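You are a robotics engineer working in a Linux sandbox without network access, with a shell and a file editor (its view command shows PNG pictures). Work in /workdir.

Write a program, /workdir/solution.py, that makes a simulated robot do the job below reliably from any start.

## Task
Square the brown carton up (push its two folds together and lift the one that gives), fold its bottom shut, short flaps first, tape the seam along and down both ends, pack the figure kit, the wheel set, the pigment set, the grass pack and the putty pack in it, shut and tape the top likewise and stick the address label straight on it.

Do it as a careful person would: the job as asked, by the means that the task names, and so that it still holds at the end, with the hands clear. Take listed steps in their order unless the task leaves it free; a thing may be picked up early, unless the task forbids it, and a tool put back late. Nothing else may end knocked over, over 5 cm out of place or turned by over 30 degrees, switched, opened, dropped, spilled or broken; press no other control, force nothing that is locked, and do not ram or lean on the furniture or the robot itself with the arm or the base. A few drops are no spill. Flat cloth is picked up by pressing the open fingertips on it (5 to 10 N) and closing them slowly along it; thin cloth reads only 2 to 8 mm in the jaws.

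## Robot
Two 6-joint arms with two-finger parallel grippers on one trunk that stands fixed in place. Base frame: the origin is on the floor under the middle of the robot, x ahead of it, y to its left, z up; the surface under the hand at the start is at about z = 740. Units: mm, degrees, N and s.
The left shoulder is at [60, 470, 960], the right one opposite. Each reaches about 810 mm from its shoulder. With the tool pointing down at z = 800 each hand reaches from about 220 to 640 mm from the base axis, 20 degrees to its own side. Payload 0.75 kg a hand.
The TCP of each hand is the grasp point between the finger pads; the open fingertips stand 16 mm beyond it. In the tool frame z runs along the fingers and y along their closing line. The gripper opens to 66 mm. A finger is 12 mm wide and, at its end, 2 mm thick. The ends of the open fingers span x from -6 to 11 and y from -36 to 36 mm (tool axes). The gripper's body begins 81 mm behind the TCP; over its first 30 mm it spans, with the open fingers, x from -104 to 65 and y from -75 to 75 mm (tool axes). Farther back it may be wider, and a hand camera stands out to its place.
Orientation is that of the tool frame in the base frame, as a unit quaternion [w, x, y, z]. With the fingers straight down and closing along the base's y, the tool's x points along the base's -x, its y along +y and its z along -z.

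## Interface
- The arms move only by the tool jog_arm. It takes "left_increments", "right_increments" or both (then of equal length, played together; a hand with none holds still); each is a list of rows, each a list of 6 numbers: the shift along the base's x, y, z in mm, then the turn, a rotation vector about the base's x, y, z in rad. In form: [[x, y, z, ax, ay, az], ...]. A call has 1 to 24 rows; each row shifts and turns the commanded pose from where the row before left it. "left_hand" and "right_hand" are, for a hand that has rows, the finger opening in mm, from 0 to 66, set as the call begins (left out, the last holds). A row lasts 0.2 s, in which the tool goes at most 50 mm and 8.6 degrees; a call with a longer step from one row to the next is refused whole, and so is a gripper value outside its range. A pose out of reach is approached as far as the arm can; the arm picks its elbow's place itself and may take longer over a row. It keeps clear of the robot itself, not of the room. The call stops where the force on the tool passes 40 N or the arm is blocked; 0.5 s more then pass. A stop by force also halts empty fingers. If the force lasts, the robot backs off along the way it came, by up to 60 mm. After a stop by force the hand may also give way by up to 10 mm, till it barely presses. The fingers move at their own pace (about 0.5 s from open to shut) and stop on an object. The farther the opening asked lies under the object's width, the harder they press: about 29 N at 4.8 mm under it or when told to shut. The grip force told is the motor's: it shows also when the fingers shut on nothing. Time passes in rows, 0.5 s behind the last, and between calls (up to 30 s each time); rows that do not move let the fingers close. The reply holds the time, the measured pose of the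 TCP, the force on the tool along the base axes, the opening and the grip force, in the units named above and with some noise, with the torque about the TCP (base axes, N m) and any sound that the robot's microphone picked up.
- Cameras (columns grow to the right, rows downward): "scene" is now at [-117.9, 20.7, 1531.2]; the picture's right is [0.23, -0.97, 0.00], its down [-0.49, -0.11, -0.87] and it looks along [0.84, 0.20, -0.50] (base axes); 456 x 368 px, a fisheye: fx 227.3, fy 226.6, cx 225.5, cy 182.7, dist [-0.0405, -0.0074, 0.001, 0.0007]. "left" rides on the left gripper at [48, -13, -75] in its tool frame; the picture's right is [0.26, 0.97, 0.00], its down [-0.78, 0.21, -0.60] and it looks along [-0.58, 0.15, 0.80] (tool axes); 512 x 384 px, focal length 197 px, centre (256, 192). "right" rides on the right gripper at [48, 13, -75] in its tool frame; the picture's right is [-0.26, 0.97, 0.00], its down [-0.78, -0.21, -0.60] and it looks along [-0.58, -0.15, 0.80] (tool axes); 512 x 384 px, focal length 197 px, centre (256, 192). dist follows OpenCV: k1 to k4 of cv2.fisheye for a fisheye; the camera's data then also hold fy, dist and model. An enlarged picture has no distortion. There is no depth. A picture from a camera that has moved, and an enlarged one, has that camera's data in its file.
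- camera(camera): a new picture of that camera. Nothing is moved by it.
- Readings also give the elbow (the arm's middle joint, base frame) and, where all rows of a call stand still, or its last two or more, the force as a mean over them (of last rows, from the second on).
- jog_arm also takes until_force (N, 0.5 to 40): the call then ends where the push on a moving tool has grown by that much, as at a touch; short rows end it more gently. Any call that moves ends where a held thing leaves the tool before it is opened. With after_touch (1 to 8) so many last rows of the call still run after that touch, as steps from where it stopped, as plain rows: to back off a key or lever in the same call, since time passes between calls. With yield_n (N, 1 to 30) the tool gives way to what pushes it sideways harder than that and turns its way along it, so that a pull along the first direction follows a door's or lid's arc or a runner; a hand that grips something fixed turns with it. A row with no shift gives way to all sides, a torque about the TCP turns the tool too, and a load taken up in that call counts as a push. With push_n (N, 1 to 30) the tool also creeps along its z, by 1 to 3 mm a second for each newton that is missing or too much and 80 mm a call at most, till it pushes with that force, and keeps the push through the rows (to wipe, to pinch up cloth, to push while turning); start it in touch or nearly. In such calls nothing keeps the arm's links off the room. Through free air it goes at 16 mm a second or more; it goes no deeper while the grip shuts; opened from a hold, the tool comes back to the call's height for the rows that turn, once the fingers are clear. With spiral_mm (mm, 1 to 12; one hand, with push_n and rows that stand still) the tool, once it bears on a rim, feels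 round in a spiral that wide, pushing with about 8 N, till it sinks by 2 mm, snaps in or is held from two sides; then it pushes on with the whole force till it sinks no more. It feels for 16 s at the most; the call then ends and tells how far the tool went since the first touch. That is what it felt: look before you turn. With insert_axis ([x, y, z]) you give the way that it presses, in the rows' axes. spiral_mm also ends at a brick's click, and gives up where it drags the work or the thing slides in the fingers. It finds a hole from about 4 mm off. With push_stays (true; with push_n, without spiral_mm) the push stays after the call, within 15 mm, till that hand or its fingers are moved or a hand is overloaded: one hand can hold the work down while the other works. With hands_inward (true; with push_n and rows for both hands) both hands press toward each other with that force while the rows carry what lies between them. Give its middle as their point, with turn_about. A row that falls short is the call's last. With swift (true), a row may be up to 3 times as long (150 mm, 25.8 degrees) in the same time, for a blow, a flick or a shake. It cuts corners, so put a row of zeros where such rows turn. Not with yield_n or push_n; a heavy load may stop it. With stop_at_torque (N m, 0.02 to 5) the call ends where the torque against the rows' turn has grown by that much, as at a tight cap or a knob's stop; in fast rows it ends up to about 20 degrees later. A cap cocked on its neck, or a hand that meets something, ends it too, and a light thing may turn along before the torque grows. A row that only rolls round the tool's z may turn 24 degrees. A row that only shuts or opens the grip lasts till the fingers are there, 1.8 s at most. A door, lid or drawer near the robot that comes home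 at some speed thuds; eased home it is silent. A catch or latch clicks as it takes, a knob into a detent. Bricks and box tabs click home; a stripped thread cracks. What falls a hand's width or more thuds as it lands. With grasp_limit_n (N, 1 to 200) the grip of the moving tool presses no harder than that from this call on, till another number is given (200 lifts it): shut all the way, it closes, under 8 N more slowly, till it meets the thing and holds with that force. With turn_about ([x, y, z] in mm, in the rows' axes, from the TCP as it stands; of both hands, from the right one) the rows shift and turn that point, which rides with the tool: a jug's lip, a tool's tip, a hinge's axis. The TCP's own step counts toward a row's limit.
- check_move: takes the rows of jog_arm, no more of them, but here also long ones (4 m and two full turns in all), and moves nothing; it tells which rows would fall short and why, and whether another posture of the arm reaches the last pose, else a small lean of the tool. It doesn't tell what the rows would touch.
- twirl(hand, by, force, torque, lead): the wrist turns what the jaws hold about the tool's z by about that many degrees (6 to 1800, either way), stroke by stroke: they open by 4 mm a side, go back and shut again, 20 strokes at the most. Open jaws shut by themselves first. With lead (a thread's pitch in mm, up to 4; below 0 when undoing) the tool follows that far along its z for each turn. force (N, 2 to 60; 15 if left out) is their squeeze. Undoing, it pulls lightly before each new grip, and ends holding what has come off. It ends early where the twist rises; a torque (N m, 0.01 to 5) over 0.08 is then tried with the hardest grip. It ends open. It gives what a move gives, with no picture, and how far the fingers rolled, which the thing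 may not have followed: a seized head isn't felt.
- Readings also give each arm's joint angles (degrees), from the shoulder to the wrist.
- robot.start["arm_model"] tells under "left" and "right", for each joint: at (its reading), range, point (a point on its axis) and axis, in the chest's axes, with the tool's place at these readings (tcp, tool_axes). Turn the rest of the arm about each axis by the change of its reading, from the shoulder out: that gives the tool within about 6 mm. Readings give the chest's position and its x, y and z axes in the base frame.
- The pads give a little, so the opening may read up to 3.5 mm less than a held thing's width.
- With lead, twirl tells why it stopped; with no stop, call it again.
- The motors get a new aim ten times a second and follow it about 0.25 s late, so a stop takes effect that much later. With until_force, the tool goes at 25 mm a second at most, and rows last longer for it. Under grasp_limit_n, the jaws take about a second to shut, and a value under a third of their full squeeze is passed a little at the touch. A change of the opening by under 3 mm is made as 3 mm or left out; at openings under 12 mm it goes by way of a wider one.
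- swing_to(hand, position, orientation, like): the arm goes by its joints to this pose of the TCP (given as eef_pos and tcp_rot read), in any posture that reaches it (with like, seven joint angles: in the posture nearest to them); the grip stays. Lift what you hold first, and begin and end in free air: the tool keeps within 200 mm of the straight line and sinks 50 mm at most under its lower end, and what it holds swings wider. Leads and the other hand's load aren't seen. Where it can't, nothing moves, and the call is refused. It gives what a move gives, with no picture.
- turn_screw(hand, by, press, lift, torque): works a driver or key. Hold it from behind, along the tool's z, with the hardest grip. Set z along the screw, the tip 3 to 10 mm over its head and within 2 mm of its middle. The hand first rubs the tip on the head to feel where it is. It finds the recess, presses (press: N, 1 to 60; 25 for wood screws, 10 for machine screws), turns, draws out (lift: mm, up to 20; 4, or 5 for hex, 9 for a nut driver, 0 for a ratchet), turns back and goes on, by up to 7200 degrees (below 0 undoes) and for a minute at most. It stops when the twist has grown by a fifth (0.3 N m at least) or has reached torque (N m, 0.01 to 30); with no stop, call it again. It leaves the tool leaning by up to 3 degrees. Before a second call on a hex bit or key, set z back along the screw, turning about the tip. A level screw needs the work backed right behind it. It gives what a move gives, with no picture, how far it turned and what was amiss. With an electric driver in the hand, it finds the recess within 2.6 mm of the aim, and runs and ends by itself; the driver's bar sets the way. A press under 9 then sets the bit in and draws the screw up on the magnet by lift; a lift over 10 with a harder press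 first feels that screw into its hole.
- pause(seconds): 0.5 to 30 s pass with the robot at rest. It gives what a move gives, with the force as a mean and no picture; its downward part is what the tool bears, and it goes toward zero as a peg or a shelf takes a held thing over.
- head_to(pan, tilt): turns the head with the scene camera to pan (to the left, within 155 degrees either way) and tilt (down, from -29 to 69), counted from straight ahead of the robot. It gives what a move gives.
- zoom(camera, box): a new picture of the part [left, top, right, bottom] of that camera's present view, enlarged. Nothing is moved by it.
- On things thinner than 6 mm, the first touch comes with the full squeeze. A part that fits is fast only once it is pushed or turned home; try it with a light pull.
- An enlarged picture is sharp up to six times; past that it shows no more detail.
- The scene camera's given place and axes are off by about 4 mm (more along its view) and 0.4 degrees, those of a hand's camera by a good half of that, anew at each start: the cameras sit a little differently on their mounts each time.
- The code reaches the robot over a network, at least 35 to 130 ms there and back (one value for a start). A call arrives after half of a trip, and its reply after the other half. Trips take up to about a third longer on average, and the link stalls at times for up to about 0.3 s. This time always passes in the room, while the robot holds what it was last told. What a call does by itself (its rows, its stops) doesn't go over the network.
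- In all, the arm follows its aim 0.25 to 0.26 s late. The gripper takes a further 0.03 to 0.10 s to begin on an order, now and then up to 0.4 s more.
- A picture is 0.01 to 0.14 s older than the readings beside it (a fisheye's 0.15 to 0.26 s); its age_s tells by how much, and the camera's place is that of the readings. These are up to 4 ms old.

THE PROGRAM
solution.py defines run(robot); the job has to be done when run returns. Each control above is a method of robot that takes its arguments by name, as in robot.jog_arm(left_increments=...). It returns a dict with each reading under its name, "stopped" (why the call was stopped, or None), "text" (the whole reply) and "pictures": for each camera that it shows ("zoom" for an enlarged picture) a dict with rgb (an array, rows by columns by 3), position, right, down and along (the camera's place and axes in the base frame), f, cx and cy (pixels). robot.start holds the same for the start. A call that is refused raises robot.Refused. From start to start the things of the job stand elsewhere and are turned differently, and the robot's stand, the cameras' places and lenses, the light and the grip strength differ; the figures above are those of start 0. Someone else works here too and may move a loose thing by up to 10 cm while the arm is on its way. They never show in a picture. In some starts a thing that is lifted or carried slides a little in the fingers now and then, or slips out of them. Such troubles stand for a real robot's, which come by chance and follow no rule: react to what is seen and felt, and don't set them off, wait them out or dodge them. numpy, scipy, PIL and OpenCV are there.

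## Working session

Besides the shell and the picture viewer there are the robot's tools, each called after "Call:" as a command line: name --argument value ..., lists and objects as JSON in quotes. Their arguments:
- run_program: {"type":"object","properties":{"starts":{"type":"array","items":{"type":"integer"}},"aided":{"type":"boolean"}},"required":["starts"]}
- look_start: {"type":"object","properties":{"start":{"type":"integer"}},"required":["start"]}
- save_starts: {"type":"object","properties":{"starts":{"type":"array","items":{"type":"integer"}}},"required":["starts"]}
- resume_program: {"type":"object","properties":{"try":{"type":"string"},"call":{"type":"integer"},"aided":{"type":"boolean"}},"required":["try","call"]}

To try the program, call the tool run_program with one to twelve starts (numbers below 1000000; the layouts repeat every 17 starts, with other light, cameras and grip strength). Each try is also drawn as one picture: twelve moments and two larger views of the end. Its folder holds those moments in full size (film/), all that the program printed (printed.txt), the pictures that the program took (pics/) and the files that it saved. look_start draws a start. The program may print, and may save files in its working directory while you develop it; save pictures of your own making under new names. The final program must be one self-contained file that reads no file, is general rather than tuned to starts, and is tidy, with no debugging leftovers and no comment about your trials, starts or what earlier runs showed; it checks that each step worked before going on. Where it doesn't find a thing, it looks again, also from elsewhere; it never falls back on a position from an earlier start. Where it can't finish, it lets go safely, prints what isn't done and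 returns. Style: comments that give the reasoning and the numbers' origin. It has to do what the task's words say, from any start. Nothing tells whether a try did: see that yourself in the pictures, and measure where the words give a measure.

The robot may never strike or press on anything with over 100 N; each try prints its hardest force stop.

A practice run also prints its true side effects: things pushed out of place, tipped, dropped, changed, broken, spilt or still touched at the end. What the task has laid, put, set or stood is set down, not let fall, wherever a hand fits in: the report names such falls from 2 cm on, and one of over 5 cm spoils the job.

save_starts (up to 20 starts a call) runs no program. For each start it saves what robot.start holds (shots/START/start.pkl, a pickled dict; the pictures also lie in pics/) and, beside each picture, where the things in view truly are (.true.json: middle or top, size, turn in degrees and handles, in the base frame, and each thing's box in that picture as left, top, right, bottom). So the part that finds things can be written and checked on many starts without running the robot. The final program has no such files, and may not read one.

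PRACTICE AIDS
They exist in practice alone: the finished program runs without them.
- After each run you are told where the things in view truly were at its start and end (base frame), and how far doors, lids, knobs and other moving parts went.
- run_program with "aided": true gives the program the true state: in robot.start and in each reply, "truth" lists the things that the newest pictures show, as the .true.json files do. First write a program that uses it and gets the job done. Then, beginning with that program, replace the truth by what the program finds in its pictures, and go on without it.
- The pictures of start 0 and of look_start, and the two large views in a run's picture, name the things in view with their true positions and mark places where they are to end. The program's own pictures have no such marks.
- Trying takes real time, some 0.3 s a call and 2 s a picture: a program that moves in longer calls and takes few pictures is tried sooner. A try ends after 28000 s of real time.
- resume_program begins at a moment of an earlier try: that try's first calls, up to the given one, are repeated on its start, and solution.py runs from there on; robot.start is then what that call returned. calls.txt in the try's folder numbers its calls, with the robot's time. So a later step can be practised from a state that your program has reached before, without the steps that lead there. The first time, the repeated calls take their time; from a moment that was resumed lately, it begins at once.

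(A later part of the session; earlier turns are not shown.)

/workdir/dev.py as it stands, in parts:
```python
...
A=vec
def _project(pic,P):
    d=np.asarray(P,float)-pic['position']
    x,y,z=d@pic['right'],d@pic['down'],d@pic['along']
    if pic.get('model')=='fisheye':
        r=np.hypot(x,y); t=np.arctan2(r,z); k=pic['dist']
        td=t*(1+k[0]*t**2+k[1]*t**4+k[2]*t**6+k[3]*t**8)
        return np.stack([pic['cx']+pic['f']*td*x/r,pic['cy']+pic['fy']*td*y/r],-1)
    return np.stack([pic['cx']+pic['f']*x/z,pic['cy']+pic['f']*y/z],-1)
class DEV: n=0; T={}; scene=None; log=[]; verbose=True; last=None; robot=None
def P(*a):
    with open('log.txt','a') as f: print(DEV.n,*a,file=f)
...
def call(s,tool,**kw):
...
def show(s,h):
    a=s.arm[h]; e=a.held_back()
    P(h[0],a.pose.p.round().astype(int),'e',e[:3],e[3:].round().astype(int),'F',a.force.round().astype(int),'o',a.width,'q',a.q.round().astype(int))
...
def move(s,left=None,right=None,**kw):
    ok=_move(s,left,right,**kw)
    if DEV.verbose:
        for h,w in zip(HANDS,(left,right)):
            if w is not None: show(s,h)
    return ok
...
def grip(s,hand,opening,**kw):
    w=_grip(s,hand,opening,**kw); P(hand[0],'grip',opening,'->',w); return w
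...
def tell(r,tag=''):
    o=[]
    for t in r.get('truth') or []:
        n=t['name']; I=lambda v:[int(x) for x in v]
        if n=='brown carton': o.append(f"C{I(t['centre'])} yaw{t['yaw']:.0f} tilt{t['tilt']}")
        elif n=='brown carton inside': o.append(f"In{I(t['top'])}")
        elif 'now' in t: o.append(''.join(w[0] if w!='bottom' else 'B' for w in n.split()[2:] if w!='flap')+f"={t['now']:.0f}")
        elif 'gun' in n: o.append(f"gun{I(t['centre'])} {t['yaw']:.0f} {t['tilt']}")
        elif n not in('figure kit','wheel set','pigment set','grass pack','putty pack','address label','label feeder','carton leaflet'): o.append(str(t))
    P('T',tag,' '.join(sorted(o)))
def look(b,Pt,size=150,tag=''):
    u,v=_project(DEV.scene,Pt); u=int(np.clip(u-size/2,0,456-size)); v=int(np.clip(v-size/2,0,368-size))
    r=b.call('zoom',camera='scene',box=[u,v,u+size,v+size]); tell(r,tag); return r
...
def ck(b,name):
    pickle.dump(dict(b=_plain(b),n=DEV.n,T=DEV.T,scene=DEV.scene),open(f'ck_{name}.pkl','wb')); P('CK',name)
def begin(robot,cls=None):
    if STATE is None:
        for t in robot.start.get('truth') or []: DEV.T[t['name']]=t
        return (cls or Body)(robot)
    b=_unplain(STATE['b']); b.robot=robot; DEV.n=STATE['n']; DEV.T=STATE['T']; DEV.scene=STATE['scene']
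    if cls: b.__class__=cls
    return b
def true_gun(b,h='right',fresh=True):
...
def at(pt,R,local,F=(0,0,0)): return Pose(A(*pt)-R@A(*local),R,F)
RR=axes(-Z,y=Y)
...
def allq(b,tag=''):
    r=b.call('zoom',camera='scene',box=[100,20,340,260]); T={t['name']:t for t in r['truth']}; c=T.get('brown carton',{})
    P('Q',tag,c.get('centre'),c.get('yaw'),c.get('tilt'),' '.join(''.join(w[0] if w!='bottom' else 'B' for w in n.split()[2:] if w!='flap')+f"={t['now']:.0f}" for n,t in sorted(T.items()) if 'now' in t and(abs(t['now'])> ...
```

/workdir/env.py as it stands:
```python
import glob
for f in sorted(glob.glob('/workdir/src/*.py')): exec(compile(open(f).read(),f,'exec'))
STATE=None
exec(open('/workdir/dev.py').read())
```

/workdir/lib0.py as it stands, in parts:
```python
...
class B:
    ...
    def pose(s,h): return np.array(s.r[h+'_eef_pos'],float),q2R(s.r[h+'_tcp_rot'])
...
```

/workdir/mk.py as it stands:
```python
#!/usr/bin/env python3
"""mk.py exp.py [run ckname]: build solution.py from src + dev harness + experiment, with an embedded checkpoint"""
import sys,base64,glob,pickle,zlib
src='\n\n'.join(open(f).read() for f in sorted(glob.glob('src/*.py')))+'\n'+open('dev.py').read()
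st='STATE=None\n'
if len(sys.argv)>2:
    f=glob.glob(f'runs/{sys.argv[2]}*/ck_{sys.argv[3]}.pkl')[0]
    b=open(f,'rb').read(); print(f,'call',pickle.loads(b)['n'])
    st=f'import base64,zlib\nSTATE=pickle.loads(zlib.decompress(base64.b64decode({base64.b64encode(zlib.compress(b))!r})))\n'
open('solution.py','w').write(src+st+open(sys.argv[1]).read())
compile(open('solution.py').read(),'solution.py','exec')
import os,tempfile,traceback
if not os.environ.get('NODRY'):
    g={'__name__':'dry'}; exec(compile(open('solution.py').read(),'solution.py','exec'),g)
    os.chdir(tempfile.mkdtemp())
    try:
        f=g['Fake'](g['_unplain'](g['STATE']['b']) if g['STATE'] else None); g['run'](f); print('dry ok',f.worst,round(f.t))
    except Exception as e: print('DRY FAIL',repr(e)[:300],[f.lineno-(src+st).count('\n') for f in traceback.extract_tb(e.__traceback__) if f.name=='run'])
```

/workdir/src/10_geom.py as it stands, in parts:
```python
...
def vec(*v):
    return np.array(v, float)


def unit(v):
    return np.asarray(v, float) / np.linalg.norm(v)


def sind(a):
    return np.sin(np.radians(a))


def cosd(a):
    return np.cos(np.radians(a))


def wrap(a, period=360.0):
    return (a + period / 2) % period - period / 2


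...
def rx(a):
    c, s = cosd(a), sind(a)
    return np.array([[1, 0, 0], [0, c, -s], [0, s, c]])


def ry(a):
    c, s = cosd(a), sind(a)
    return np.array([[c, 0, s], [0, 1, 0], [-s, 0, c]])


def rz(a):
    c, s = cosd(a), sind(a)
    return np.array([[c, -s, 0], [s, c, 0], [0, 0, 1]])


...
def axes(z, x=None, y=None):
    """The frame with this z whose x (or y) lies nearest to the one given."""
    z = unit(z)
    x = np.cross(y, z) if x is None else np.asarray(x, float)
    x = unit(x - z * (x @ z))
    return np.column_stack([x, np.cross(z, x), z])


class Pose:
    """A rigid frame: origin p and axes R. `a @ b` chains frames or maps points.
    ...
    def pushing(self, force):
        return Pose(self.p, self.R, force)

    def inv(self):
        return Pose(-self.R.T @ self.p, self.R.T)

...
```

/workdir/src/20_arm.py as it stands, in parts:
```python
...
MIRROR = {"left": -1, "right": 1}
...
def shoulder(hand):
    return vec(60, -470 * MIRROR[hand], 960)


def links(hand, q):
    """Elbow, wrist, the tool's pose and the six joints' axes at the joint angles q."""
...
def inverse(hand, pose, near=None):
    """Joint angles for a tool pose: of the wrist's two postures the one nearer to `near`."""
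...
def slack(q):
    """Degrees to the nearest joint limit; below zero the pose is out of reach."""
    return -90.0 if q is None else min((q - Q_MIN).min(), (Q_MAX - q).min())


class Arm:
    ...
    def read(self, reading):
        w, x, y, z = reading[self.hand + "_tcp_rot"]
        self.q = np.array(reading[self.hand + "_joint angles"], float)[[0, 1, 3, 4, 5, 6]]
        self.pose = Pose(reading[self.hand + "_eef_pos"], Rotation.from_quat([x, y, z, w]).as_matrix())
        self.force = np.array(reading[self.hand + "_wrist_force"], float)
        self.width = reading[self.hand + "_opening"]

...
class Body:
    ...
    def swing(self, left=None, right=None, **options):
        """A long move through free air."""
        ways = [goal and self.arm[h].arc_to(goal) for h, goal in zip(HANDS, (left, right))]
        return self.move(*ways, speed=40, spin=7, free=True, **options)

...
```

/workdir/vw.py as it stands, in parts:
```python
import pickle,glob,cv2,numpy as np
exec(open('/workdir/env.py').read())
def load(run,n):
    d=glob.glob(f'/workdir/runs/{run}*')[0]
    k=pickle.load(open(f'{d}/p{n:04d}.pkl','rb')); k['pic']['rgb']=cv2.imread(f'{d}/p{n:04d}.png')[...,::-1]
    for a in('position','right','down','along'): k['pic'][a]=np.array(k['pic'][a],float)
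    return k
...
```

View /workdir/v/a.png

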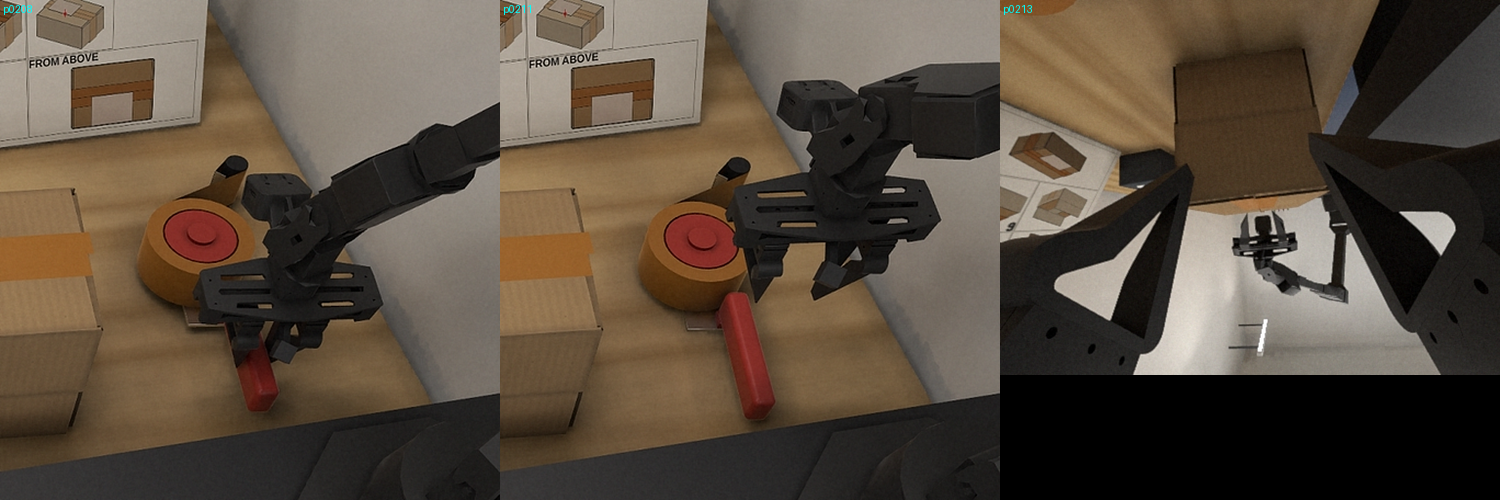

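```bash
cd /workdir
cat > t.py <<'E'
exec(open('/workdir/env.py').read())
import glob
S=0.5; tiles=[]
for s in range(17):
    d=glob.glob(f'runs/02[78]_start{s}')[0]; T=pickle.load(open(d+'/T.pkl','rb'))
    im=np.full((270,500,3),255,np.uint8)
    f=lambda p:(int((350-p[1])*S),int((700-p[0])*S))
    for n,t in T.items():
        if 'size' in t and 'centre' in t and n!='brown carton':
            w,h=t['size'][:2]; c=np.array(t['centre'])
            pts=np.array([f(c+rz(t['yaw'])@A(a*w/2,b*h/2,0)) for a,b in((1,1),(1,-1),(-1,-1),(-1,1))])
            cv2.polylines(im,[pts],True,(200,0,0) if 'gun' in n else (0,0,0))
    t=T['brown carton']; c=np.array(t['centre'])
    pts=np.array([f(c+rz(t['yaw'])@A(a,b,0)) for a,b in((-110,121),(260,121),(260,-121),(-110,-121))]); cv2.polylines(im,[pts],True,(0,150,0))
    for y in range(-600,400,100): cv2.line(im,f((700,y)),f((690,y)),(0,0,255)); 
    for x in range(200,700,100):
        for y in (0,-200,-400): cv2.circle(im,f((x,y)),1,(0,0,255),-1)
    cv2.putText(im,str(s),(3,15),0,.5,(0,0,255)); cv2.rectangle(im,(0,0),(499,269),(128,128,128)); tiles.append(im)
    if s==0: print([(n,t.get('size')) for n,t in T.items() if 'size' in t])
tiles.append(tiles[0]*0)
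cv2.imwrite('v/a.png',np.vstack([np.hstack(tiles[i:i+3]) for i in range(0,18,3)])[...,::-1])
E
python3 t.py
```

```text
[('brown carton', [220.0, 91.0, 4.0]), ('figure kit', [84.0, 52.0, 26.0]), ('brown carton inside', [208.0, 138.0]), ('wheel set', [66.0, 44.0, 30.0]), ('pigment set', [88.0, 34.0, 34.0]), ('grass pack', [58.0, 42.0, 24.0]), ('putty pack', [78.0, 30.0, 28.0]), ('address label', [76.0, 114.0, 0.0]), ('red tape gun', [307.0, 125.0, 58.0])]
```

View /workdir/v/a.png

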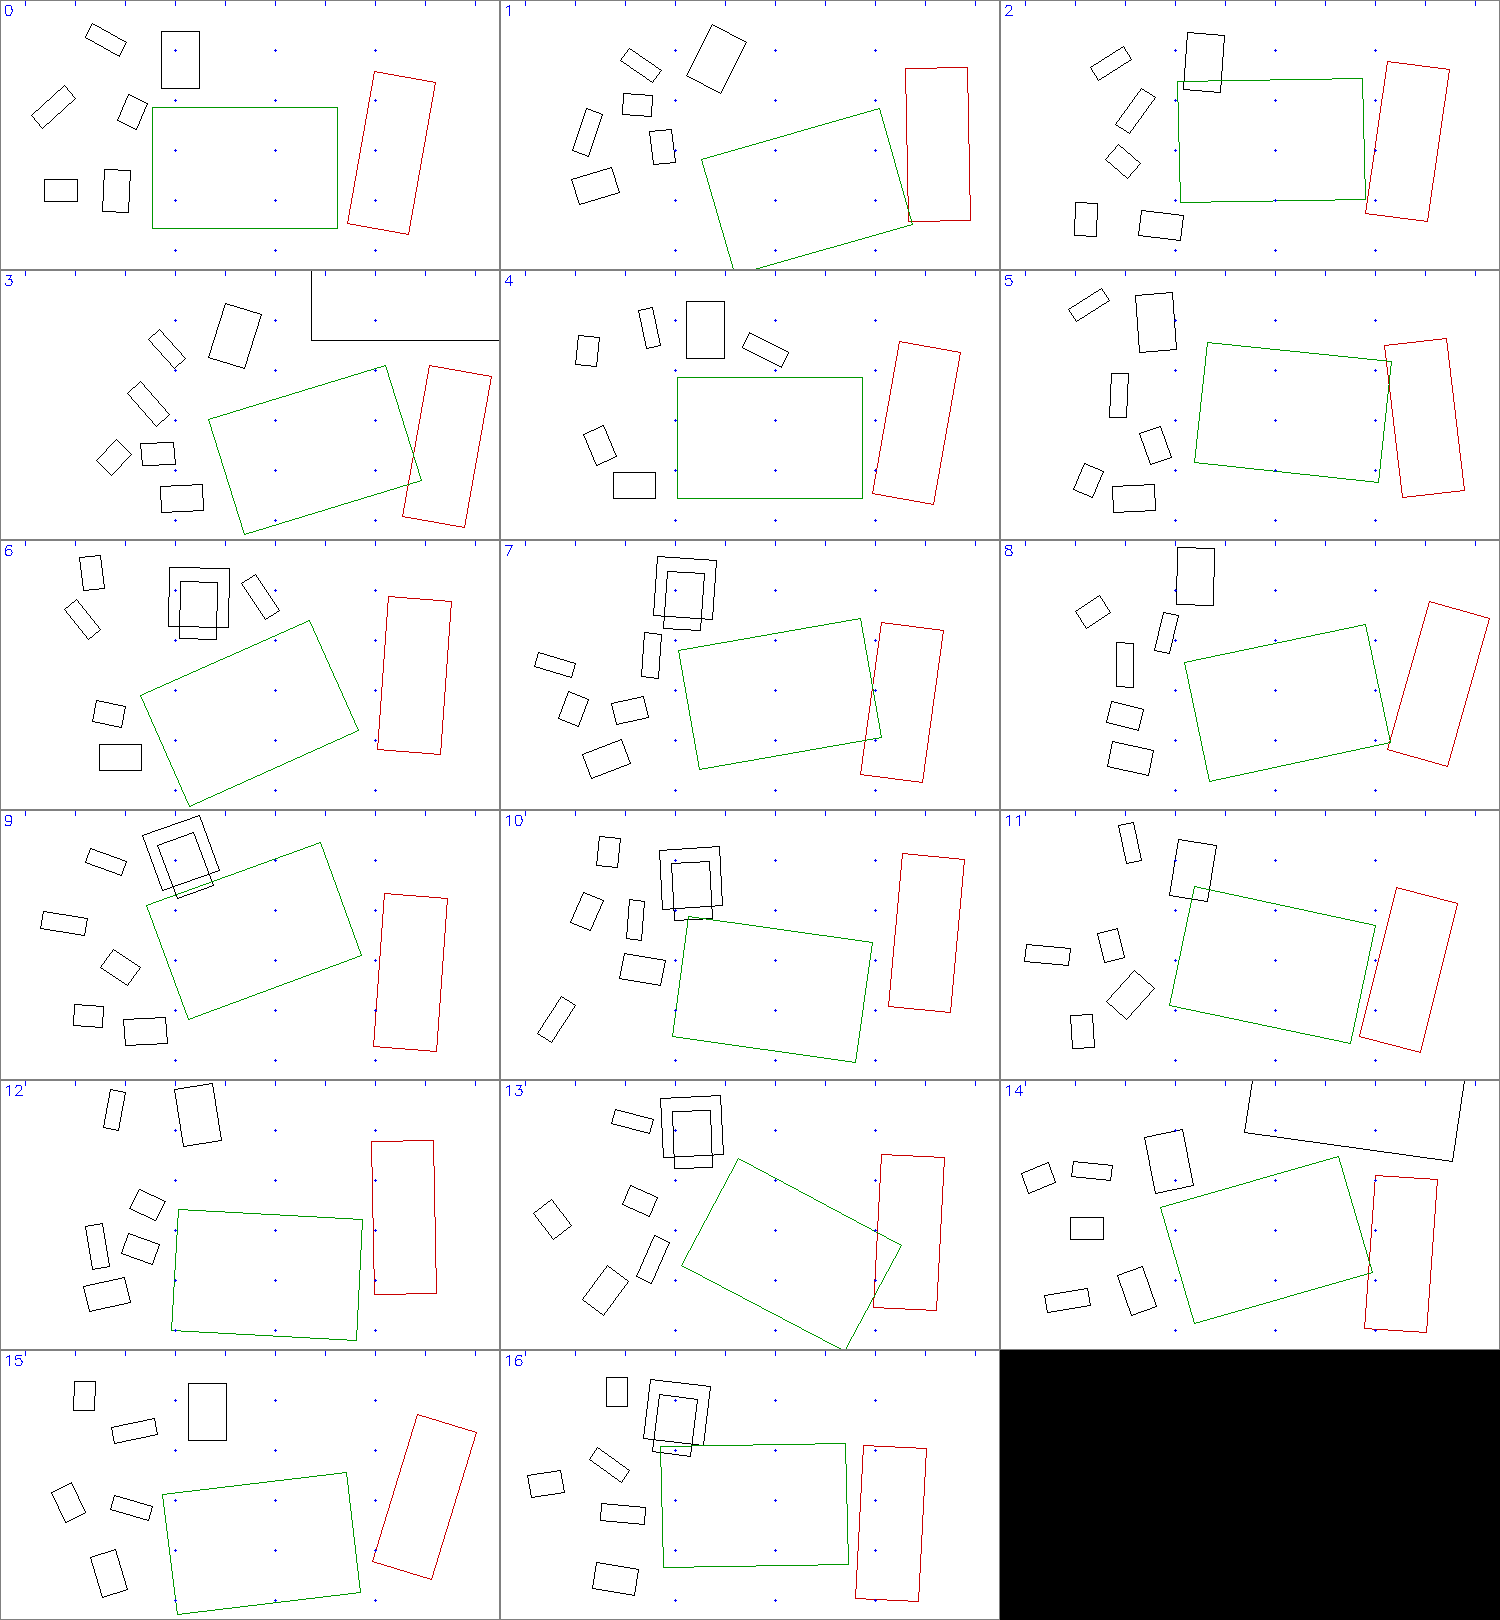

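```bash
cd /workdir; cat > t.py <<'E'
from vw import *
tiles=[]
for s in range(17):
    d=glob.glob(f'runs/02[78]_start{s}')[0]; k=pickle.load(open(d+'/p0003.pkl','rb')); p=k['pic']; p['rgb']=cv2.imread(d+'/p0003.png')
    for a in('position','right','down','along'): p[a]=np.array(p[a],float)
    u,v=np.meshgrid(np.arange(-100,-1000,-3.),np.arange(900,100,-3.))
    m=_project(p,np.stack([v,u,0*u+740],-1)).astype(np.float32) if 0 else None
    import vw
    m=vw._project(p,np.stack([v,u,0*u+740],-1)).astype(np.float32)
    im=cv2.remap(p['rgb'],m[...,0],m[...,1],cv2.INTER_CUBIC)
    for y in (-600,-700,-800):
        for x in range(200,900,100): cv2.circle(im,(int((-100-y)/3),int((900-x)/3)),1,(0,0,255),-1)
    cv2.putText(im,str(s),(3,15),0,.5,(0,255,255)); tiles.append(im)
tiles+=[tiles[0]*0]*3
cv2.imwrite('v/a.png',np.vstack([np.hstack(tiles[i:i+5]) for i in range(0,20,5)]))
E
sed -i 's/^    m=_project.*$//' t.py; python3 t.py
```

```text
(no output)
```

View /workdir/v/a.png

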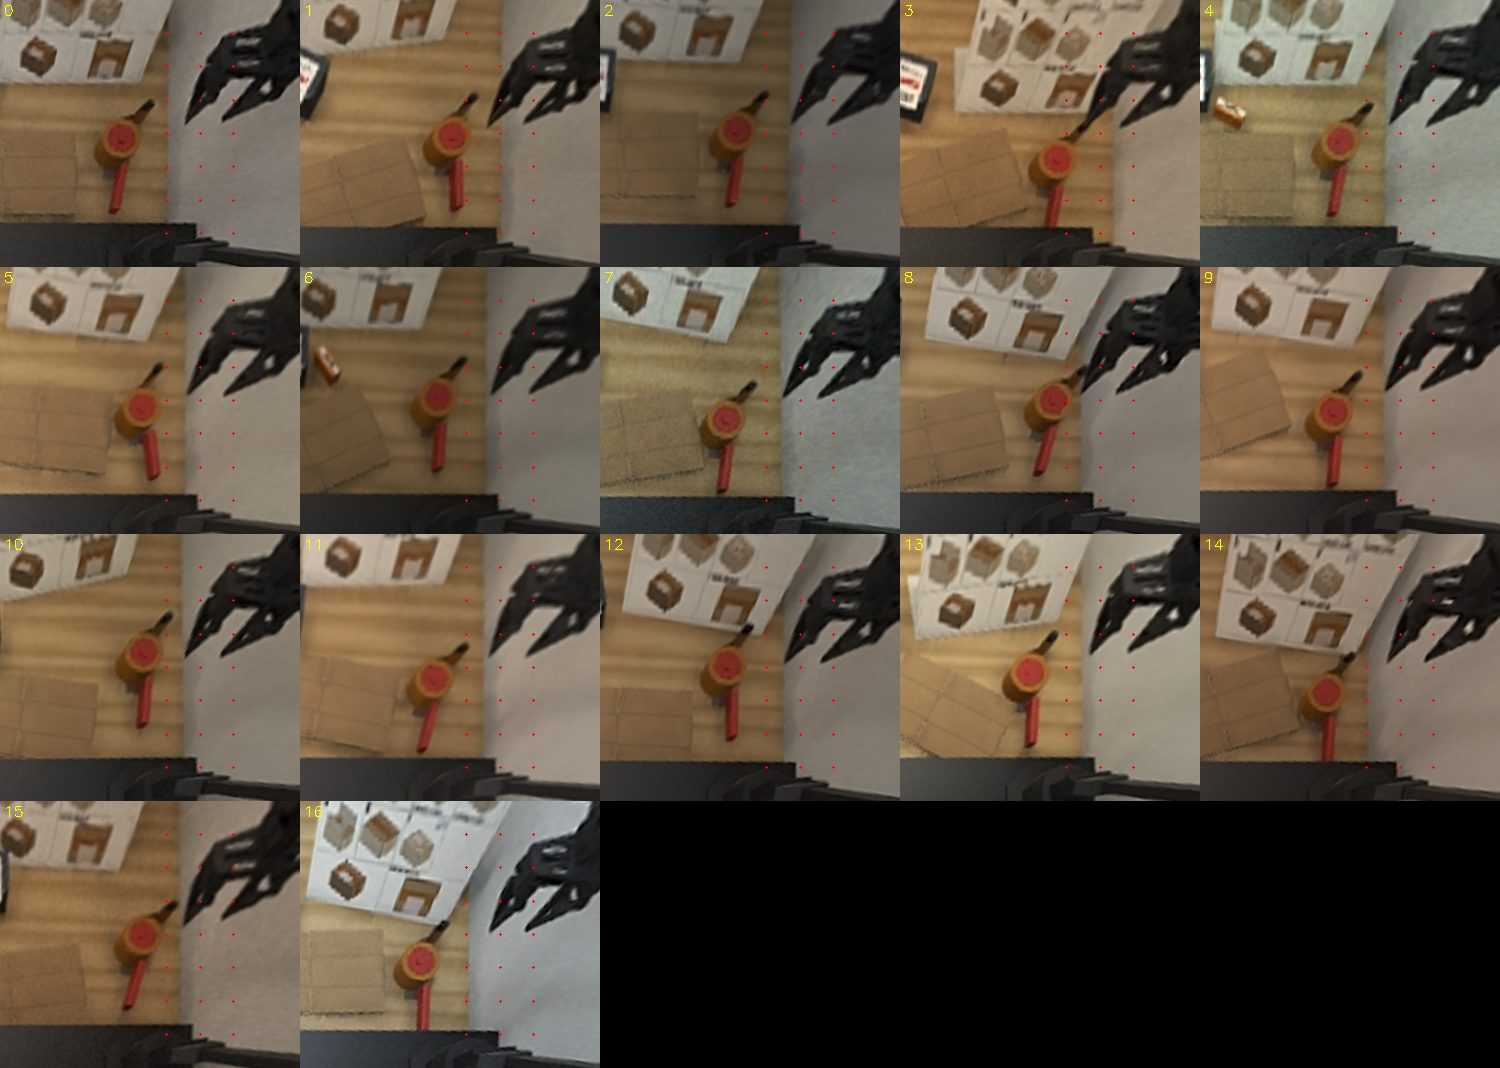

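```bash
cd /workdir
cat > col.py <<'E'
"""offline collision model (point clouds); exec after env"""
from scipy.spatial import cKDTree
def _box(x,y,z,s=7):
    g=[np.linspace(a,b,max(2,int(abs(b-a)/s)+2)) for a,b in(x,y,z)]
    P_=np.stack(np.meshgrid(*g,indexing='ij'),-1); m=np.zeros(P_.shape[:3],bool)
    m[[0,-1]]=True; m[:,[0,-1]]=True; m[:,:,[0,-1]]=True
    return P_[m]
def _tube(a,b,r,s=10):
    R=axes(b-a,x=vec(.3,.5,.8)); t=np.arange(0,360,np.degrees(s/r)); L=np.linalg.norm(b-a)
    return np.array([a+R@vec(r*cosd(k),r*sind(k),h) for h in np.linspace(0,L,int(L/s)+2) for k in t])
def finger_pts(w):
    o=[]
    for z in np.arange(16,-69,-4.):
        d=16-z; x0,x1=max(-2.5-.344*d,-25),min(7.5+.194*d,28); y1=min(1.5+.404*d,25)
        for s in(1,-1): o+= [(x,s*(w/2+y),z) for x in np.linspace(x0,x1,5) for y in(0,y1)]
    return np.array(o)
_BODY={h:dict(plate=_box((-18,18),(-72,72),(-95,-68)),cube=np.vstack([_box((40,60),(m*13-10,m*13+10),(-87,-67)),_box((20,48),(m*13-4,m*13+4),(-100,-85))]),
    d405=np.vstack([_box((-105,-55),(-22,22),(-130,-85)),_box((-60,-20),(-15,15),(-150,-115))]),wrist=_box((-28,28),(-28,28),(-215,-95))) for h,m in MIRROR.items()}
def arm_pts(h,pose,w,q=None):
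    q=inverse(h,pose,q); e,wr,_,sp=links(h,q); f=unit(wr-e)
    o={k:pose@v for k,v in _BODY[h].items()}; o['finger']=pose@finger_pts(w)
    o['fore']=np.vstack([_tube(wr+20*f,wr-110*f,45),_tube(wr-110*f,e,30)])
    top=shoulder(h)+300*rz(MIRROR[h]*q[0])@vec(sind(q[1]),0,cosd(q[1])); o['upper']=np.vstack([_tube(shoulder(h),top,30,14),_tube(top,e,35,14)])
    return o
GUN=np.vstack([_box((-153,-27),(-28,-6),(-15,15)),_tube(vec(42,7,-24),vec(42,7,26),54,7),_tube(vec(142,-52,-26),vec(142,-52,26),11,5),_box((126,128),(-40,-16),(-25,25)),
    np.array([(x,y,-28) for x in np.arange(-27,150,7.) for y in np.arange(-45-(x+27)*.09,min(15,15-(x-90)*1.0),7.)])])
def dist(a,b):
    best=(1e9,'','')
    for k,u in a.items():
        t=cKDTree(u)
        for l,v in b.items():
            d=t.query(v,distance_upper_bound=best[0])[0].min()
            if d<best[0]: best=(round(d),k,l)
    return best
def room(a):
    best=(1e9,'','')
    for k,p in a.items():
        c=[(p[:,1].min()+600,'wall')]
        if k!='finger': c.append((p[:,2].min()-740,'table'))
        if k!='upper': c.append((np.hypot(np.maximum(p[:,0]-176,0),np.maximum(p[:,2]-833,0)).min(),'baseplate'))
        c.append((np.hypot(p[:,0]+130,p[:,1]).min()-30,'pole'))
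        for d,n in c:
            if d<best[0]: best=(round(d),k,n)
    return best
def carton_pts(C,top,short=90,long=90):
    """C: frame on the table, y along the seam; flaps' angles from upright, + inward"""
    o={'box':C@_box((-78.5,78.5),(-113.5,113.5),(740,top))}
    r,t=np.meshgrid(np.arange(0,76,5.),np.linspace(-1,1,30)); r,t=r.ravel(),t.ravel()
    if long!=90: o['long']=C@np.vstack([np.c_[s*(76.7-r*sind(long)),107*t,top+r*cosd(long)] for s in(1,-1)])
    if short!=90: o['short']=C@np.vstack([np.c_[72*t,s*(111.7-r*sind(short)),top-4+r*cosd(short)] for s in(1,-1)])
    return o
E
cat > t.py <<'E'
exec(open('/workdir/env.py').read()); exec(open('/workdir/col.py').read())
Rg=axes(vec(-.92,0,-.39),x=vec(-.39,0,.92)); rel=Pose(vec(-97,-39,235)-Rg@vec(142,-52,0),Rg)
def gun(C,y,z,lean):
    Rg=rx(lean)@axes(X,x=-Z); G=C@Pose(A(0,y,z)-Rg@A(142,-52,0),Rg); return G,G@rel.inv()
for top in (908,835):
  for yaw in (-8,-18):
    C=Pose((345,-45,0),rz(yaw)); print('top',top,'yaw',yaw)
    path=[(135,-55,35),(124,0,35),(80,11,40),(0,11,45),(-110,11,50),(-130,-10,58),(-125,-55,58),(-134,-55,40)]
    for y,z,l in path:
        G,p=gun(C,y,top+z,l); q=inverse('right',p); a=arm_pts('right',p,22); a['gun']=G@GUN
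        print('  ',y,z,l,q.round(),round(slack(q)),room(a))
    for hd,tilt,roll,x,y in [(-25,45,180,0,-50),(-30,45,180,0,-60),(-25,35,180,0,-60),(0,50,180,0,-40),(-10,50,0,-58,20),(-10,50,180,-58,20),(-10,50,90,-58,20),(-30,45,180,-58,60)]:
        p=C@at((x,y,top),rz(hd)@ry(-tilt)@rz(roll)@RR,(2.5,0,16)); q=inverse('left',p)
        if q is None: print('none'); continue
        a=arm_pts('left',p,66 if x==0 else 0); o=[]
        for yy,z,l in path[:3] if x==0 else path:
            G,pr=gun(C,yy,top+z,l); b=arm_pts('right',pr,22); b['gun']=G@GUN; o.append(dist(a,b))
        print('  L',hd,tilt,roll,x,y,q.round(),room(a),min(o),dist({k:v for k,v in a.items() if k!='finger'},carton_pts(C,top)))
E
python3 t.py
```

```text
top 908 yaw -8
   135 -55 35 [43. 26. 58. 40. 85. 44.] 41 (101, 'upper', 'wall')
   124 0 35 [42. 27. 46. 40. 94. 51.] 32 (102, 'upper', 'wall')
   80 11 40 [36. 12. 70. 44. 88. 37.] 38 (101, 'upper', 'wall')
   0 11 45 [22. -2. 92. 49. 90. 20.] 36 (95, 'upper', 'wall')
   -110 11 50 [ -1. -10. 106.  50. 103.  -0.] 23 (82, 'fore', 'wall')
   -130 -10 58 [-12.  -7. 117.  51. 105. -19.] 21 (19, 'fore', 'wall')
   -125 -55 58 [-11.  -4. 122.  50.  98. -26.] 28 (25, 'fore', 'wall')
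   -134 -55 40 [  6.  -8. 108.  42.  96.   4.] 30 (91, 'upper', 'wall')
  L -25 45 180 0 -50 [  73.   36.   76.  -45.   40. -112.] (75, 'd405', 'baseplate') (1, 'plate', 'gun') (31, 'd405', 'box')
  L -30 45 180 0 -60 [  72.   36.   75.  -42.   37. -119.] (77, 'd405', 'baseplate') (2, 'plate', 'gun') (26, 'd405', 'box')
  L -25 35 180 0 -60 [  71.   41.   62.  -27.   52. -130.] (100, 'd405', 'baseplate') (1, 'plate', 'gun') (44, 'd405', 'box')
  L 0 50 180 0 -40 [ 78.  45.  61. -53.  64. -90.] (60, 'd405', 'baseplate') (19, 'cube', 'gun') (38, 'plate', 'box')
  L -10 50 0 -58 20 [ 80.  26.  95. -62.  51. 100.] (85, 'cube', 'baseplate') (30, 'finger', 'gun') (58, 'plate', 'box')
  L -10 50 180 -58 20 [ 81.  26.  96. -62.  50. -79.] (58, 'd405', 'baseplate') (30, 'finger', 'gun') (58, 'plate', 'box')
  L -10 50 90 -58 20 [  80.   26.   96.  -62.   50. -169.] (74, 'plate', 'baseplate') (32, 'finger', 'gun') (65, 'plate', 'box')
  L -30 45 180 -58 60 [ 72.  14. 113. -61.  27. -96.] (70, 'd405', 'baseplate') (29, 'finger', 'gun') (54, 'plate', 'box')
top 908 yaw -18
   135 -55 35 [44. 21. 66. 38. 76. 51.] 49 (101, 'upper', 'wall')
   124 0 35 [43. 21. 56. 37. 85. 56.] 41 (101, 'upper', 'wall')
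   80 11 40 [37.  6. 79. 42. 78. 45.] 48 (100, 'upper', 'wall')
   0 11 45 [ 26. -10. 102.  49.  79.  28.] 47 (75, 'upper', 'wall')
   -110 11 50 [ -0. -24. 119.  53.  96.   7.] 30 (85, 'fore', 'wall')
   -130 -10 58 [-15. -23. 132.  54. 100. -14.] 26 (24, 'fore', 'wall')
   -125 -55 58 [-14. -19. 138.  54.  93. -22.] 33 (29, 'fore', 'wall')
   -134 -55 40 [  8. -21. 120.  45.  89.  13.] 37 (81, 'upper', 'wall')
  L -25 45 180 0 -50 [  71.   32.   82.  -41.   31. -123.] (77, 'd405', 'baseplate') (1, 'plate', 'gun') (31, 'd405', 'box')
  L -30 45 180 0 -60 [  70.   32.   82.  -35.   28. -132.] (79, 'd405', 'baseplate') (2, 'plate', 'gun') (26, 'd405', 'box')
  L -25 35 180 0 -60 [  70.   37.   69.  -22.   45. -141.] (100, 'd405', 'baseplate') (1, 'plate', 'gun') (44, 'd405', 'box')
  L 0 50 180 0 -40 [ 77.  39.  73. -55.  53. -92.] (59, 'd405', 'baseplate') (19, 'cube', 'gun') (38, 'plate', 'box')
  L -10 50 0 -58 20 [ 77.  21. 103. -67.  39.  98.] (87, 'cube', 'baseplate') (30, 'finger', 'gun') (58, 'plate', 'box')
  L -10 50 180 -58 20 [ 78.  21. 104. -68.  39. -81.] (58, 'd405', 'baseplate') (30, 'finger', 'gun') (58, 'plate', 'box')
  L -10 50 90 -58 20 [  77.   21.  104.  -68.   39. -171.] (75, 'plate', 'baseplate') (32, 'finger', 'gun') (65, 'plate', 'box')
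  L -30 45 180 -58 60 [  66.   11.  116.  -56.   15. -113.] (73, 'd405', 'baseplate') (29, 'finger', 'gun') (54, 'plate', 'box')
top 835 yaw -8
   135 -55 35 [43. 26. 72. 41. 74. 35.] 44 (29, 'gun', 'table')
   124 0 35 [42. 24. 65. 40. 82. 40.] 44 (84, 'gun', 'table')
   80 11 40 [36. 12. 85. 45. 78. 27.] 48 (95, 'gun', 'table')
   0 11 45 [ 22.   0. 104.  50.  81.  10.] 45 (95, 'gun', 'table')
   -110 11 50 [ -1.  -6. 117.  49.  94. -11.] 32 (82, 'fore', 'wall')
   -130 -10 58 [-12.  -1. 125.  49.  95. -31.] 31 (20, 'fore', 'wall')
   -125 -55 58 [-11.   5. 129.  49.  88. -37.] 38 (25, 'fore', 'wall')
   -134 -55 40 [  6.  -4. 118.  42.  86.  -6.] 40 (29, 'gun', 'table')
  L -25 45 180 0 -50 [  73.   42.   79.  -54.   34. -100.] (19, 'd405', 'baseplate') (1, 'plate', 'gun') (31, 'd405', 'box')
  L -30 45 180 0 -60 [  72.   42.   79.  -53.   30. -106.] (23, 'd405', 'baseplate') (2, 'plate', 'gun') (26, 'd405', 'box')
  L -25 35 180 0 -60 [  71.   46.   67.  -31.   43. -123.] (35, 'd405', 'baseplate') (1, 'plate', 'gun') (44, 'd405', 'box')
  L 0 50 180 0 -40 [ 78.  52.  64. -57.  59. -82.] (1, 'd405', 'baseplate') (19, 'cube', 'gun') (38, 'plate', 'box')
  L -10 50 0 -58 20 [ 80.  34.  97. -70.  46. 113.] (16, 'cube', 'baseplate') (30, 'finger', 'gun') (58, 'plate', 'box')
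  L -10 50 180 -58 20 [ 81.  34.  98. -71.  46. -66.] (0, 'd405', 'baseplate') (30, 'finger', 'gun') (58, 'plate', 'box')
  L -10 50 90 -58 20 [  80.   34.   98.  -71.   46. -156.] (4, 'plate', 'baseplate') (32, 'finger', 'gun') (65, 'plate', 'box')
  L -30 45 180 -58 60 [ 72.  23. 116. -87.  23. -68.] (0, 'd405', 'baseplate') (29, 'finger', 'gun') (54, 'plate', 'box')
top 835 yaw -18
   135 -55 35 [44. 22. 78. 41. 66. 42.] 48 (29, 'gun', 'table')
   124 0 35 [43. 19. 73. 39. 73. 47.] 51 (84, 'gun', 'table')
   80 11 40 [37.  6. 92. 45. 68. 35.] 58 (95, 'gun', 'table')
   0 11 45 [ 26.  -8. 114.  52.  70.  17.] 56 (80, 'upper', 'wall')
   -110 11 50 [ -0. -21. 131.  52.  86.  -5.] 40 (85, 'fore', 'wall')
   -130 -10 58 [-15. -16. 141.  53.  90. -28.] 36 (24, 'fore', 'wall')
   -125 -55 58 [-14.  -8. 145.  55.  82. -37.] 33 (29, 'gun', 'table')
   -134 -55 40 [  8. -17. 131.  46.  78.   2.] 47 (29, 'gun', 'table')
  L -25 45 180 0 -50 [  71.   39.   85.  -55.   24. -107.] (23, 'd405', 'baseplate') (1, 'plate', 'gun') (31, 'd405', 'box')
  L -30 45 180 0 -60 [  70.   39.   85.  -51.   20. -115.] (28, 'd405', 'baseplate') (2, 'plate', 'gun') (26, 'd405', 'box')
  L -25 35 180 0 -60 [  70.   42.   73.  -27.   35. -135.] (37, 'd405', 'baseplate') (1, 'plate', 'gun') (44, 'd405', 'box')
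  L 0 50 180 0 -40 [ 77.  46.  75. -62.  48. -81.] (0, 'd405', 'baseplate') (19, 'cube', 'gun') (38, 'plate', 'box')
  L -10 50 0 -58 20 [ 77.  30. 106. -81.  36. 116.] (22, 'cube', 'baseplate') (30, 'finger', 'gun') (58, 'plate', 'box')
  L -10 50 180 -58 20 [ 78.  30. 106. -82.  36. -63.] (0, 'd405', 'baseplate') (30, 'finger', 'gun') (58, 'plate', 'box')
  L -10 50 90 -58 20 [  77.   30.  106.  -82.   36. -153.] (11, 'plate', 'baseplate') (32, 'finger', 'gun') (65, 'plate', 'box')
  L -30 45 180 -58 60 [  66.   21.  119. -108.   13.  -59.] (13, 'd405', 'baseplate') (29, 'finger', 'gun') (54, 'plate', 'box')
```

```bash
cd /workdir; cat > t.py <<'E'
exec(open('/workdir/env.py').read()); exec(open('/workdir/col.py').read())
Rg=axes(vec(-.92,0,-.39),x=vec(-.39,0,.92)); rel=Pose(vec(-97,-39,235)-Rg@vec(142,-52,0),Rg)
def gun(C,y,z,lean):
    Rg=rx(lean)@axes(X,x=-Z); G=C@Pose(A(0,y,z)-Rg@A(142,-52,0),Rg); return G,G@rel.inv()
for top in (908,835):
    C=Pose((352,-42,0),rz(-8))
    path=[(135,-55,35),(124,0,35),(80,11,35),(0,11,45),(-110,11,50),(-130,-10,58),(-125,-55,58),(-134,-55,40)]
    for hd,tilt,roll,x,y in [(0,55,90,12,-60),(0,55,-90,12,-60),(-15,55,-90,12,-70),(-15,55,90,12,-70),(-10,40,-90,-55,0),(-10,40,90,-55,0),(-10,40,90,-55,40)]:
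        p=C@at((x,y,top),rz(hd)@ry(-tilt)@rz(roll)@RR,(2.5,0,16)); q=inverse('left',p)
        if q is None: print('none'); continue
        a=arm_pts('left',p,0); o=[]
        for yy,z,l in path[:3] if x>0 else path[2:]:
            G,pr=gun(C,yy,top+z,l); b=arm_pts('right',pr,22); b['gun']=G@GUN; o.append(dist(a,b))
        print('  L',hd,tilt,roll,x,y,q.round(),room(a),min(o),dist({k:v for k,v in a.items() if k!='finger'},carton_pts(C,top)))
E
python3 t.py
```

```text
  L 0 55 90 12 -60 [  78.   50.   54.  -58.   65. -179.] (92, 'plate', 'baseplate') (30, 'd405', 'gun') (10, 'plate', 'box')
  L 0 55 -90 12 -60 [ 78.  51.  52. -57.  66.  -0.] (91, 'plate', 'baseplate') (45, 'plate', 'gun') (10, 'plate', 'box')
  L -15 55 -90 12 -70 [ 76.  44.  66. -61.  49.  -3.] (93, 'plate', 'baseplate') (42, 'cube', 'gun') (5, 'plate', 'box')
  L -15 55 90 12 -70 [ 76.  43.  68. -61.  48. 177.] (94, 'plate', 'baseplate') (1, 'd405', 'gun') (3, 'plate', 'box')
  L -10 40 -90 -55 0 [ 77.  29.  84. -44.  53.  -8.] (94, 'plate', 'baseplate') (23, 'plate', 'gun') (61, 'cube', 'box')
  L -10 40 90 -55 0 [ 77.  29.  85. -44.  52. 173.] (94, 'plate', 'baseplate') (23, 'plate', 'gun') (66, 'plate', 'box')
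  L -10 40 90 -55 40 [ 75.  22.  96. -47.  48. 175.] (95, 'plate', 'baseplate') (22, 'plate', 'gun') (66, 'plate', 'box')
  L 0 55 90 12 -60 [  78.   56.   57.  -62.   61. -171.] (47, 'plate', 'baseplate') (30, 'd405', 'gun') (10, 'plate', 'box')
  L 0 55 -90 12 -60 [ 78.  58.  54. -61.  62.   8.] (46, 'plate', 'baseplate') (45, 'plate', 'gun') (10, 'plate', 'box')
  L -15 55 -90 12 -70 [ 76.  51.  68. -68.  45.   8.] (49, 'plate', 'baseplate') (42, 'cube', 'gun') (5, 'plate', 'box')
  L -15 55 90 12 -70 [  76.   50.   70.  -69.   44. -171.] (51, 'plate', 'baseplate') (1, 'd405', 'gun') (3, 'plate', 'box')
  L -10 40 -90 -55 0 [ 77.  36.  87. -50.  46.   2.] (23, 'plate', 'baseplate') (23, 'plate', 'gun') (61, 'cube', 'box')
  L -10 40 90 -55 0 [  77.   36.   89.  -51.   45. -177.] (24, 'plate', 'baseplate') (23, 'plate', 'gun') (66, 'plate', 'box')
  L -10 40 90 -55 40 [  75.   30.   99.  -55.   41. -173.] (27, 'plate', 'baseplate') (22, 'plate', 'gun') (66, 'plate', 'box')
```

```bash
cd /workdir; cat >> dev.py <<'E'
def true_carton(b,fresh=True):
    """standing carton's frame (y along the seam) from the truth"""
    if fresh: b.call('zoom',camera='scene',box=[100,20,340,260])
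    t=DEV.T['brown carton']; i=DEV.T['brown carton inside']
    C=Pose((i['top'][0],i['top'][1],0),rz(wrap(t['yaw']+90,180))); P('carton',C.p[:2],wrap(t['yaw']+90,180),i['n'],t['n']); return C
E
cat > e1.py <<'E'
def run(robot):
    b=begin(robot); L,R=b.arm['left'],b.arm['right']; DEV.verbose=False
    C0=Pose((338,-142,0),rz(-5)); C=Pose((352,-42,0),rz(-8)); TP=A(2.5,0,16)
    t=DEV.T['red tape gun']; G=Pose(t['centre'],rz(t['yaw'])); p=G@A(-95,-17,0); Rt=axes(-Z,y=G.R[:,1])
    b.move(left=L.goal+A(0,20,60),right=R.goal+A(0,-50,60))
    RP=rx(45)@rz(-90)@RR
    b.swing(left=Pose((300,300,1000),RR),right=C0@at((0,-180,980),RP,TP),grip={'left':0,'right':66})
    b.move(right=C0@at((0,-135,840),RP,TP),free=True)
    b.move(right=[C0@at((0,-114,840),RP,TP),C@at((0,-113,840),RP,TP),C@at((0,-150,860),RP,TP)],speed=8)
    if type(robot).__name__!='Fake': C=true_carton(b)
    b.swing(right=Pose(p+200*Z,Rt),grip={'right':50})
    b.move(right=Pose(p+40*Z,Rt),free=True); b.move(right=Pose(p+8*Z,Rt),speed=10); b.grip('right',0,rows=5)
    b.move(right=[Pose(p+A(20,0,120),Rt),Pose(p+A(80,0,220),Rt),Pose(p+A(100,30,320),Rt)],speed=15)
    b.move(right=Pose(A(370,-370,1090),rx(15)@ry(26)@RR),spin=4,free=True); rel=R.pose.inv()@true_gun(b)
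    def gun(y,z,lean,F=(0,0,0),side=0):
        Rg=rx(lean)@ry(side)@axes(X,x=-Z)
        return (C@Pose(A(0,y,z)-Rg@A(142,-52,0),Rg)@rel.inv()).pushing(C.R@A(*F))
    def st(size=80):
        G=true_gun(b); P('      in carton',C.inv()@(G@A(142,-52,0))); show(b,'right'); look(b,C@A(0,80,900),size)
    def hold(x,y,z,F=0,tilt=52): return (C@at((x,y,z),ry(-tilt)@rz(-90)@RR,A(2.5,0,16))).pushing(-F*Z)
    b.move(right=[gun(-190,980,25,side=-10),gun(-100,1000,35,side=-5),gun(155,1000,35),gun(155,860,35)],speed=20,spin=4,free=True); rel=R.pose.inv()@true_gun(b); ck(b,'a')
    b.swing(left=hold(-140,100,1060)); b.move(left=[hold(-100,-60,1010),hold(30,-60,975)],free=True); show(b,'left')
    b.move(left=[hold(30,-60,945),hold(14,-60,915,8),hold(12,-60,909,15)],speed=5); allq(b,'held'); show(b,'left')
    st(130); ck(b,'b')
    for y,F in ((130,0),(124,0),(124,1.5),(124,3),(124,4.5),(124,6)):
        b.move(right=[gun(y,857,35,(0,-F,0))],speed=5); st()
    ck(b,'c')
E
python3 mk.py e1.py 047 c
```

```text
runs/047_start0/ck_c.pkl call 137
DRY FAIL Trouble("the right hand can't reach [ 343.  -76. 1227.] None") [21]
```

```bash
cd /workdir; sed -i 's/gun(155,1000,35),gun(155,860,35)/gun(100,990,48),gun(155,980,48),gun(155,860,35)/' e1.py; python3 mk.py e1.py 047 c
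```

```text
runs/047_start0/ck_c.pkl call 137
dry ok {'left': {'slack': 17, 'pitch': 47, 'jump': 11}, 'right': {'slack': 9, 'pitch': 26, 'jump': 8}} 52
```

Call:
resume_program --try "047_start0" --call 137 --aided true

```text
start 0: the program ran to its end; ended at 307 s after 39 calls; force stops 0; side effects: show carton back bottom is still touched; tape gun is still touched; show carton front bottom is still touched; picture: runs/055_start0/film.png
truly, at the start (base frame, mm): brown carton middle [365.0, -65.0, 742.0], turned -90.0 degrees; figure kit middle [318.0, 117.0, 753.0], turned 177.0 degrees; brown carton inside top [325.0, -65.0, 818.0], turned -90.0 degrees; wheel set middle [320.0, 228.0, 755.0], turned 90.0 degrees; pigment set middle [486.0, 243.0, 757.0], turned -48.0 degrees; grass pack middle [476.0, 85.0, 752.0], turned -24.0 degrees; putty pack middle [620.0, 138.0, 754.0], turned 61.0 degrees; address label middle [580.0, -10.0, 815.0], turned -90.0 degrees; brown carton back bottom flap middle [281.0, -215.0, 751.0], turned to 0.0 degrees (shut 90.0, open 0.0); brown carton back wall middle [365.0, -215.0, 751.0], turned to 178.0 degrees (shut 90.0, open 0.0); brown carton front bottom flap middle [281.0, -65.0, 742.0], turned to 0.0 degrees (shut 90.0, open 0.0); brown carton left bottom flap middle [285.0, -30.0, 748.0], turned to 0.0 degrees (shut 90.0, open 0.0); brown carton left wall middle [365.0, -30.0, 748.0], turned to 2.0 degrees (shut 90.0, open 0.0); brown carton back top flap middle [449.0, -215.0, 751.0], turned to 0.0 degrees (shut 90.0, open 0.0); brown carton front top flap middle [449.0, -65.0, 742.0], turned to 0.0 degrees (shut 90.0, open 0.0); brown carton left top flap middle [445.0, -30.0, 748.0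], turned to 0.0 degrees (shut 90.0, open 0.0)
truly, at the end (base frame, mm): brown carton middle [254.0, -43.0, 861.0], turned -94.0 degrees; figure kit middle [315.0, 118.0, 753.0], turned 176.0 degrees; brown carton inside top [331.0, -48.0, 901.0], turned -94.0 degrees; wheel set middle [320.0, 228.0, 755.0], turned 90.0 degrees; pigment set middle [486.0, 243.0, 757.0], turned -48.0 degrees; grass pack middle [476.0, 85.0, 752.0], turned -24.0 degrees; putty pack middle [620.0, 138.0, 754.0], turned 61.0 degrees; address label middle [580.0, -10.0, 815.0], turned -90.0 degrees; brown carton right bottom flap middle [325.0, -122.0, 903.0], turned to 90.0 degrees (shut 90.0, open 0.0); brown carton back bottom flap middle [369.0, -51.0, 907.0], turned to 90.3 degrees (shut 90.0, open 0.0); brown carton front bottom flap middle [292.0, -46.0, 913.0], turned to 81.2 degrees (shut 90.0, open 0.0); brown carton back wall middle [408.0, -54.0, 861.0], turned to 90.0 degrees (shut 90.0, open 0.0); brown carton left bottom flap middle [336.0, 25.0, 903.0], turned to 90.0 degrees (shut 90.0, open 0.0); red tape gun middle [355.0, 53.0, 1001.0], turned 86.0 degrees; brown carton left wall middle [339.0, 63.0, 861.0], turned to 90.0 degrees (shut 90.0, open 0.0); brown carton front top flap middle [260.0, -43.0, 777.0], turned to 7.7 degrees (shut 90.0, open 0.0)
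truly, parts that move: brown carton back bottom flap turns from 90 (shut) to 0 (open) degrees: 0 at the start, 0 to 90.3 on the way, 90.3 at the end; brown carton back wall turns from 90 (shut) to 0 (open) degrees: 178 at the start, 90 to 178 on the way, 90 at the end; brown carton front bottom flap turns from 90 (shut) to 0 (open) degrees: 0 at the start, 0 to 81.2 on the way, 81.2 at the end; brown carton left bottom flap turns from 90 (shut) to 0 (open) degrees: 0 at the start, 0 to 90 on the way, 90 at the end; brown carton left wall turns from 90 (shut) to 0 (open) degrees: 2 at the start, 2 to 90 on the way, 90 at the end; brown carton back top flap turns from 90 (shut) to 0 (open) degrees: 0 at the start, -2 to 0 on the way, -2 at the end; brown carton front top flap turns from 90 (shut) to 0 (open) degrees: 0 at the start, 0 to 8.6 on the way, 7.7 at the end; brown carton left top flap turns from 90 (shut) to 0 (open) degrees: 0 at the start, 0 to 0 on the way, -0 at the end
```

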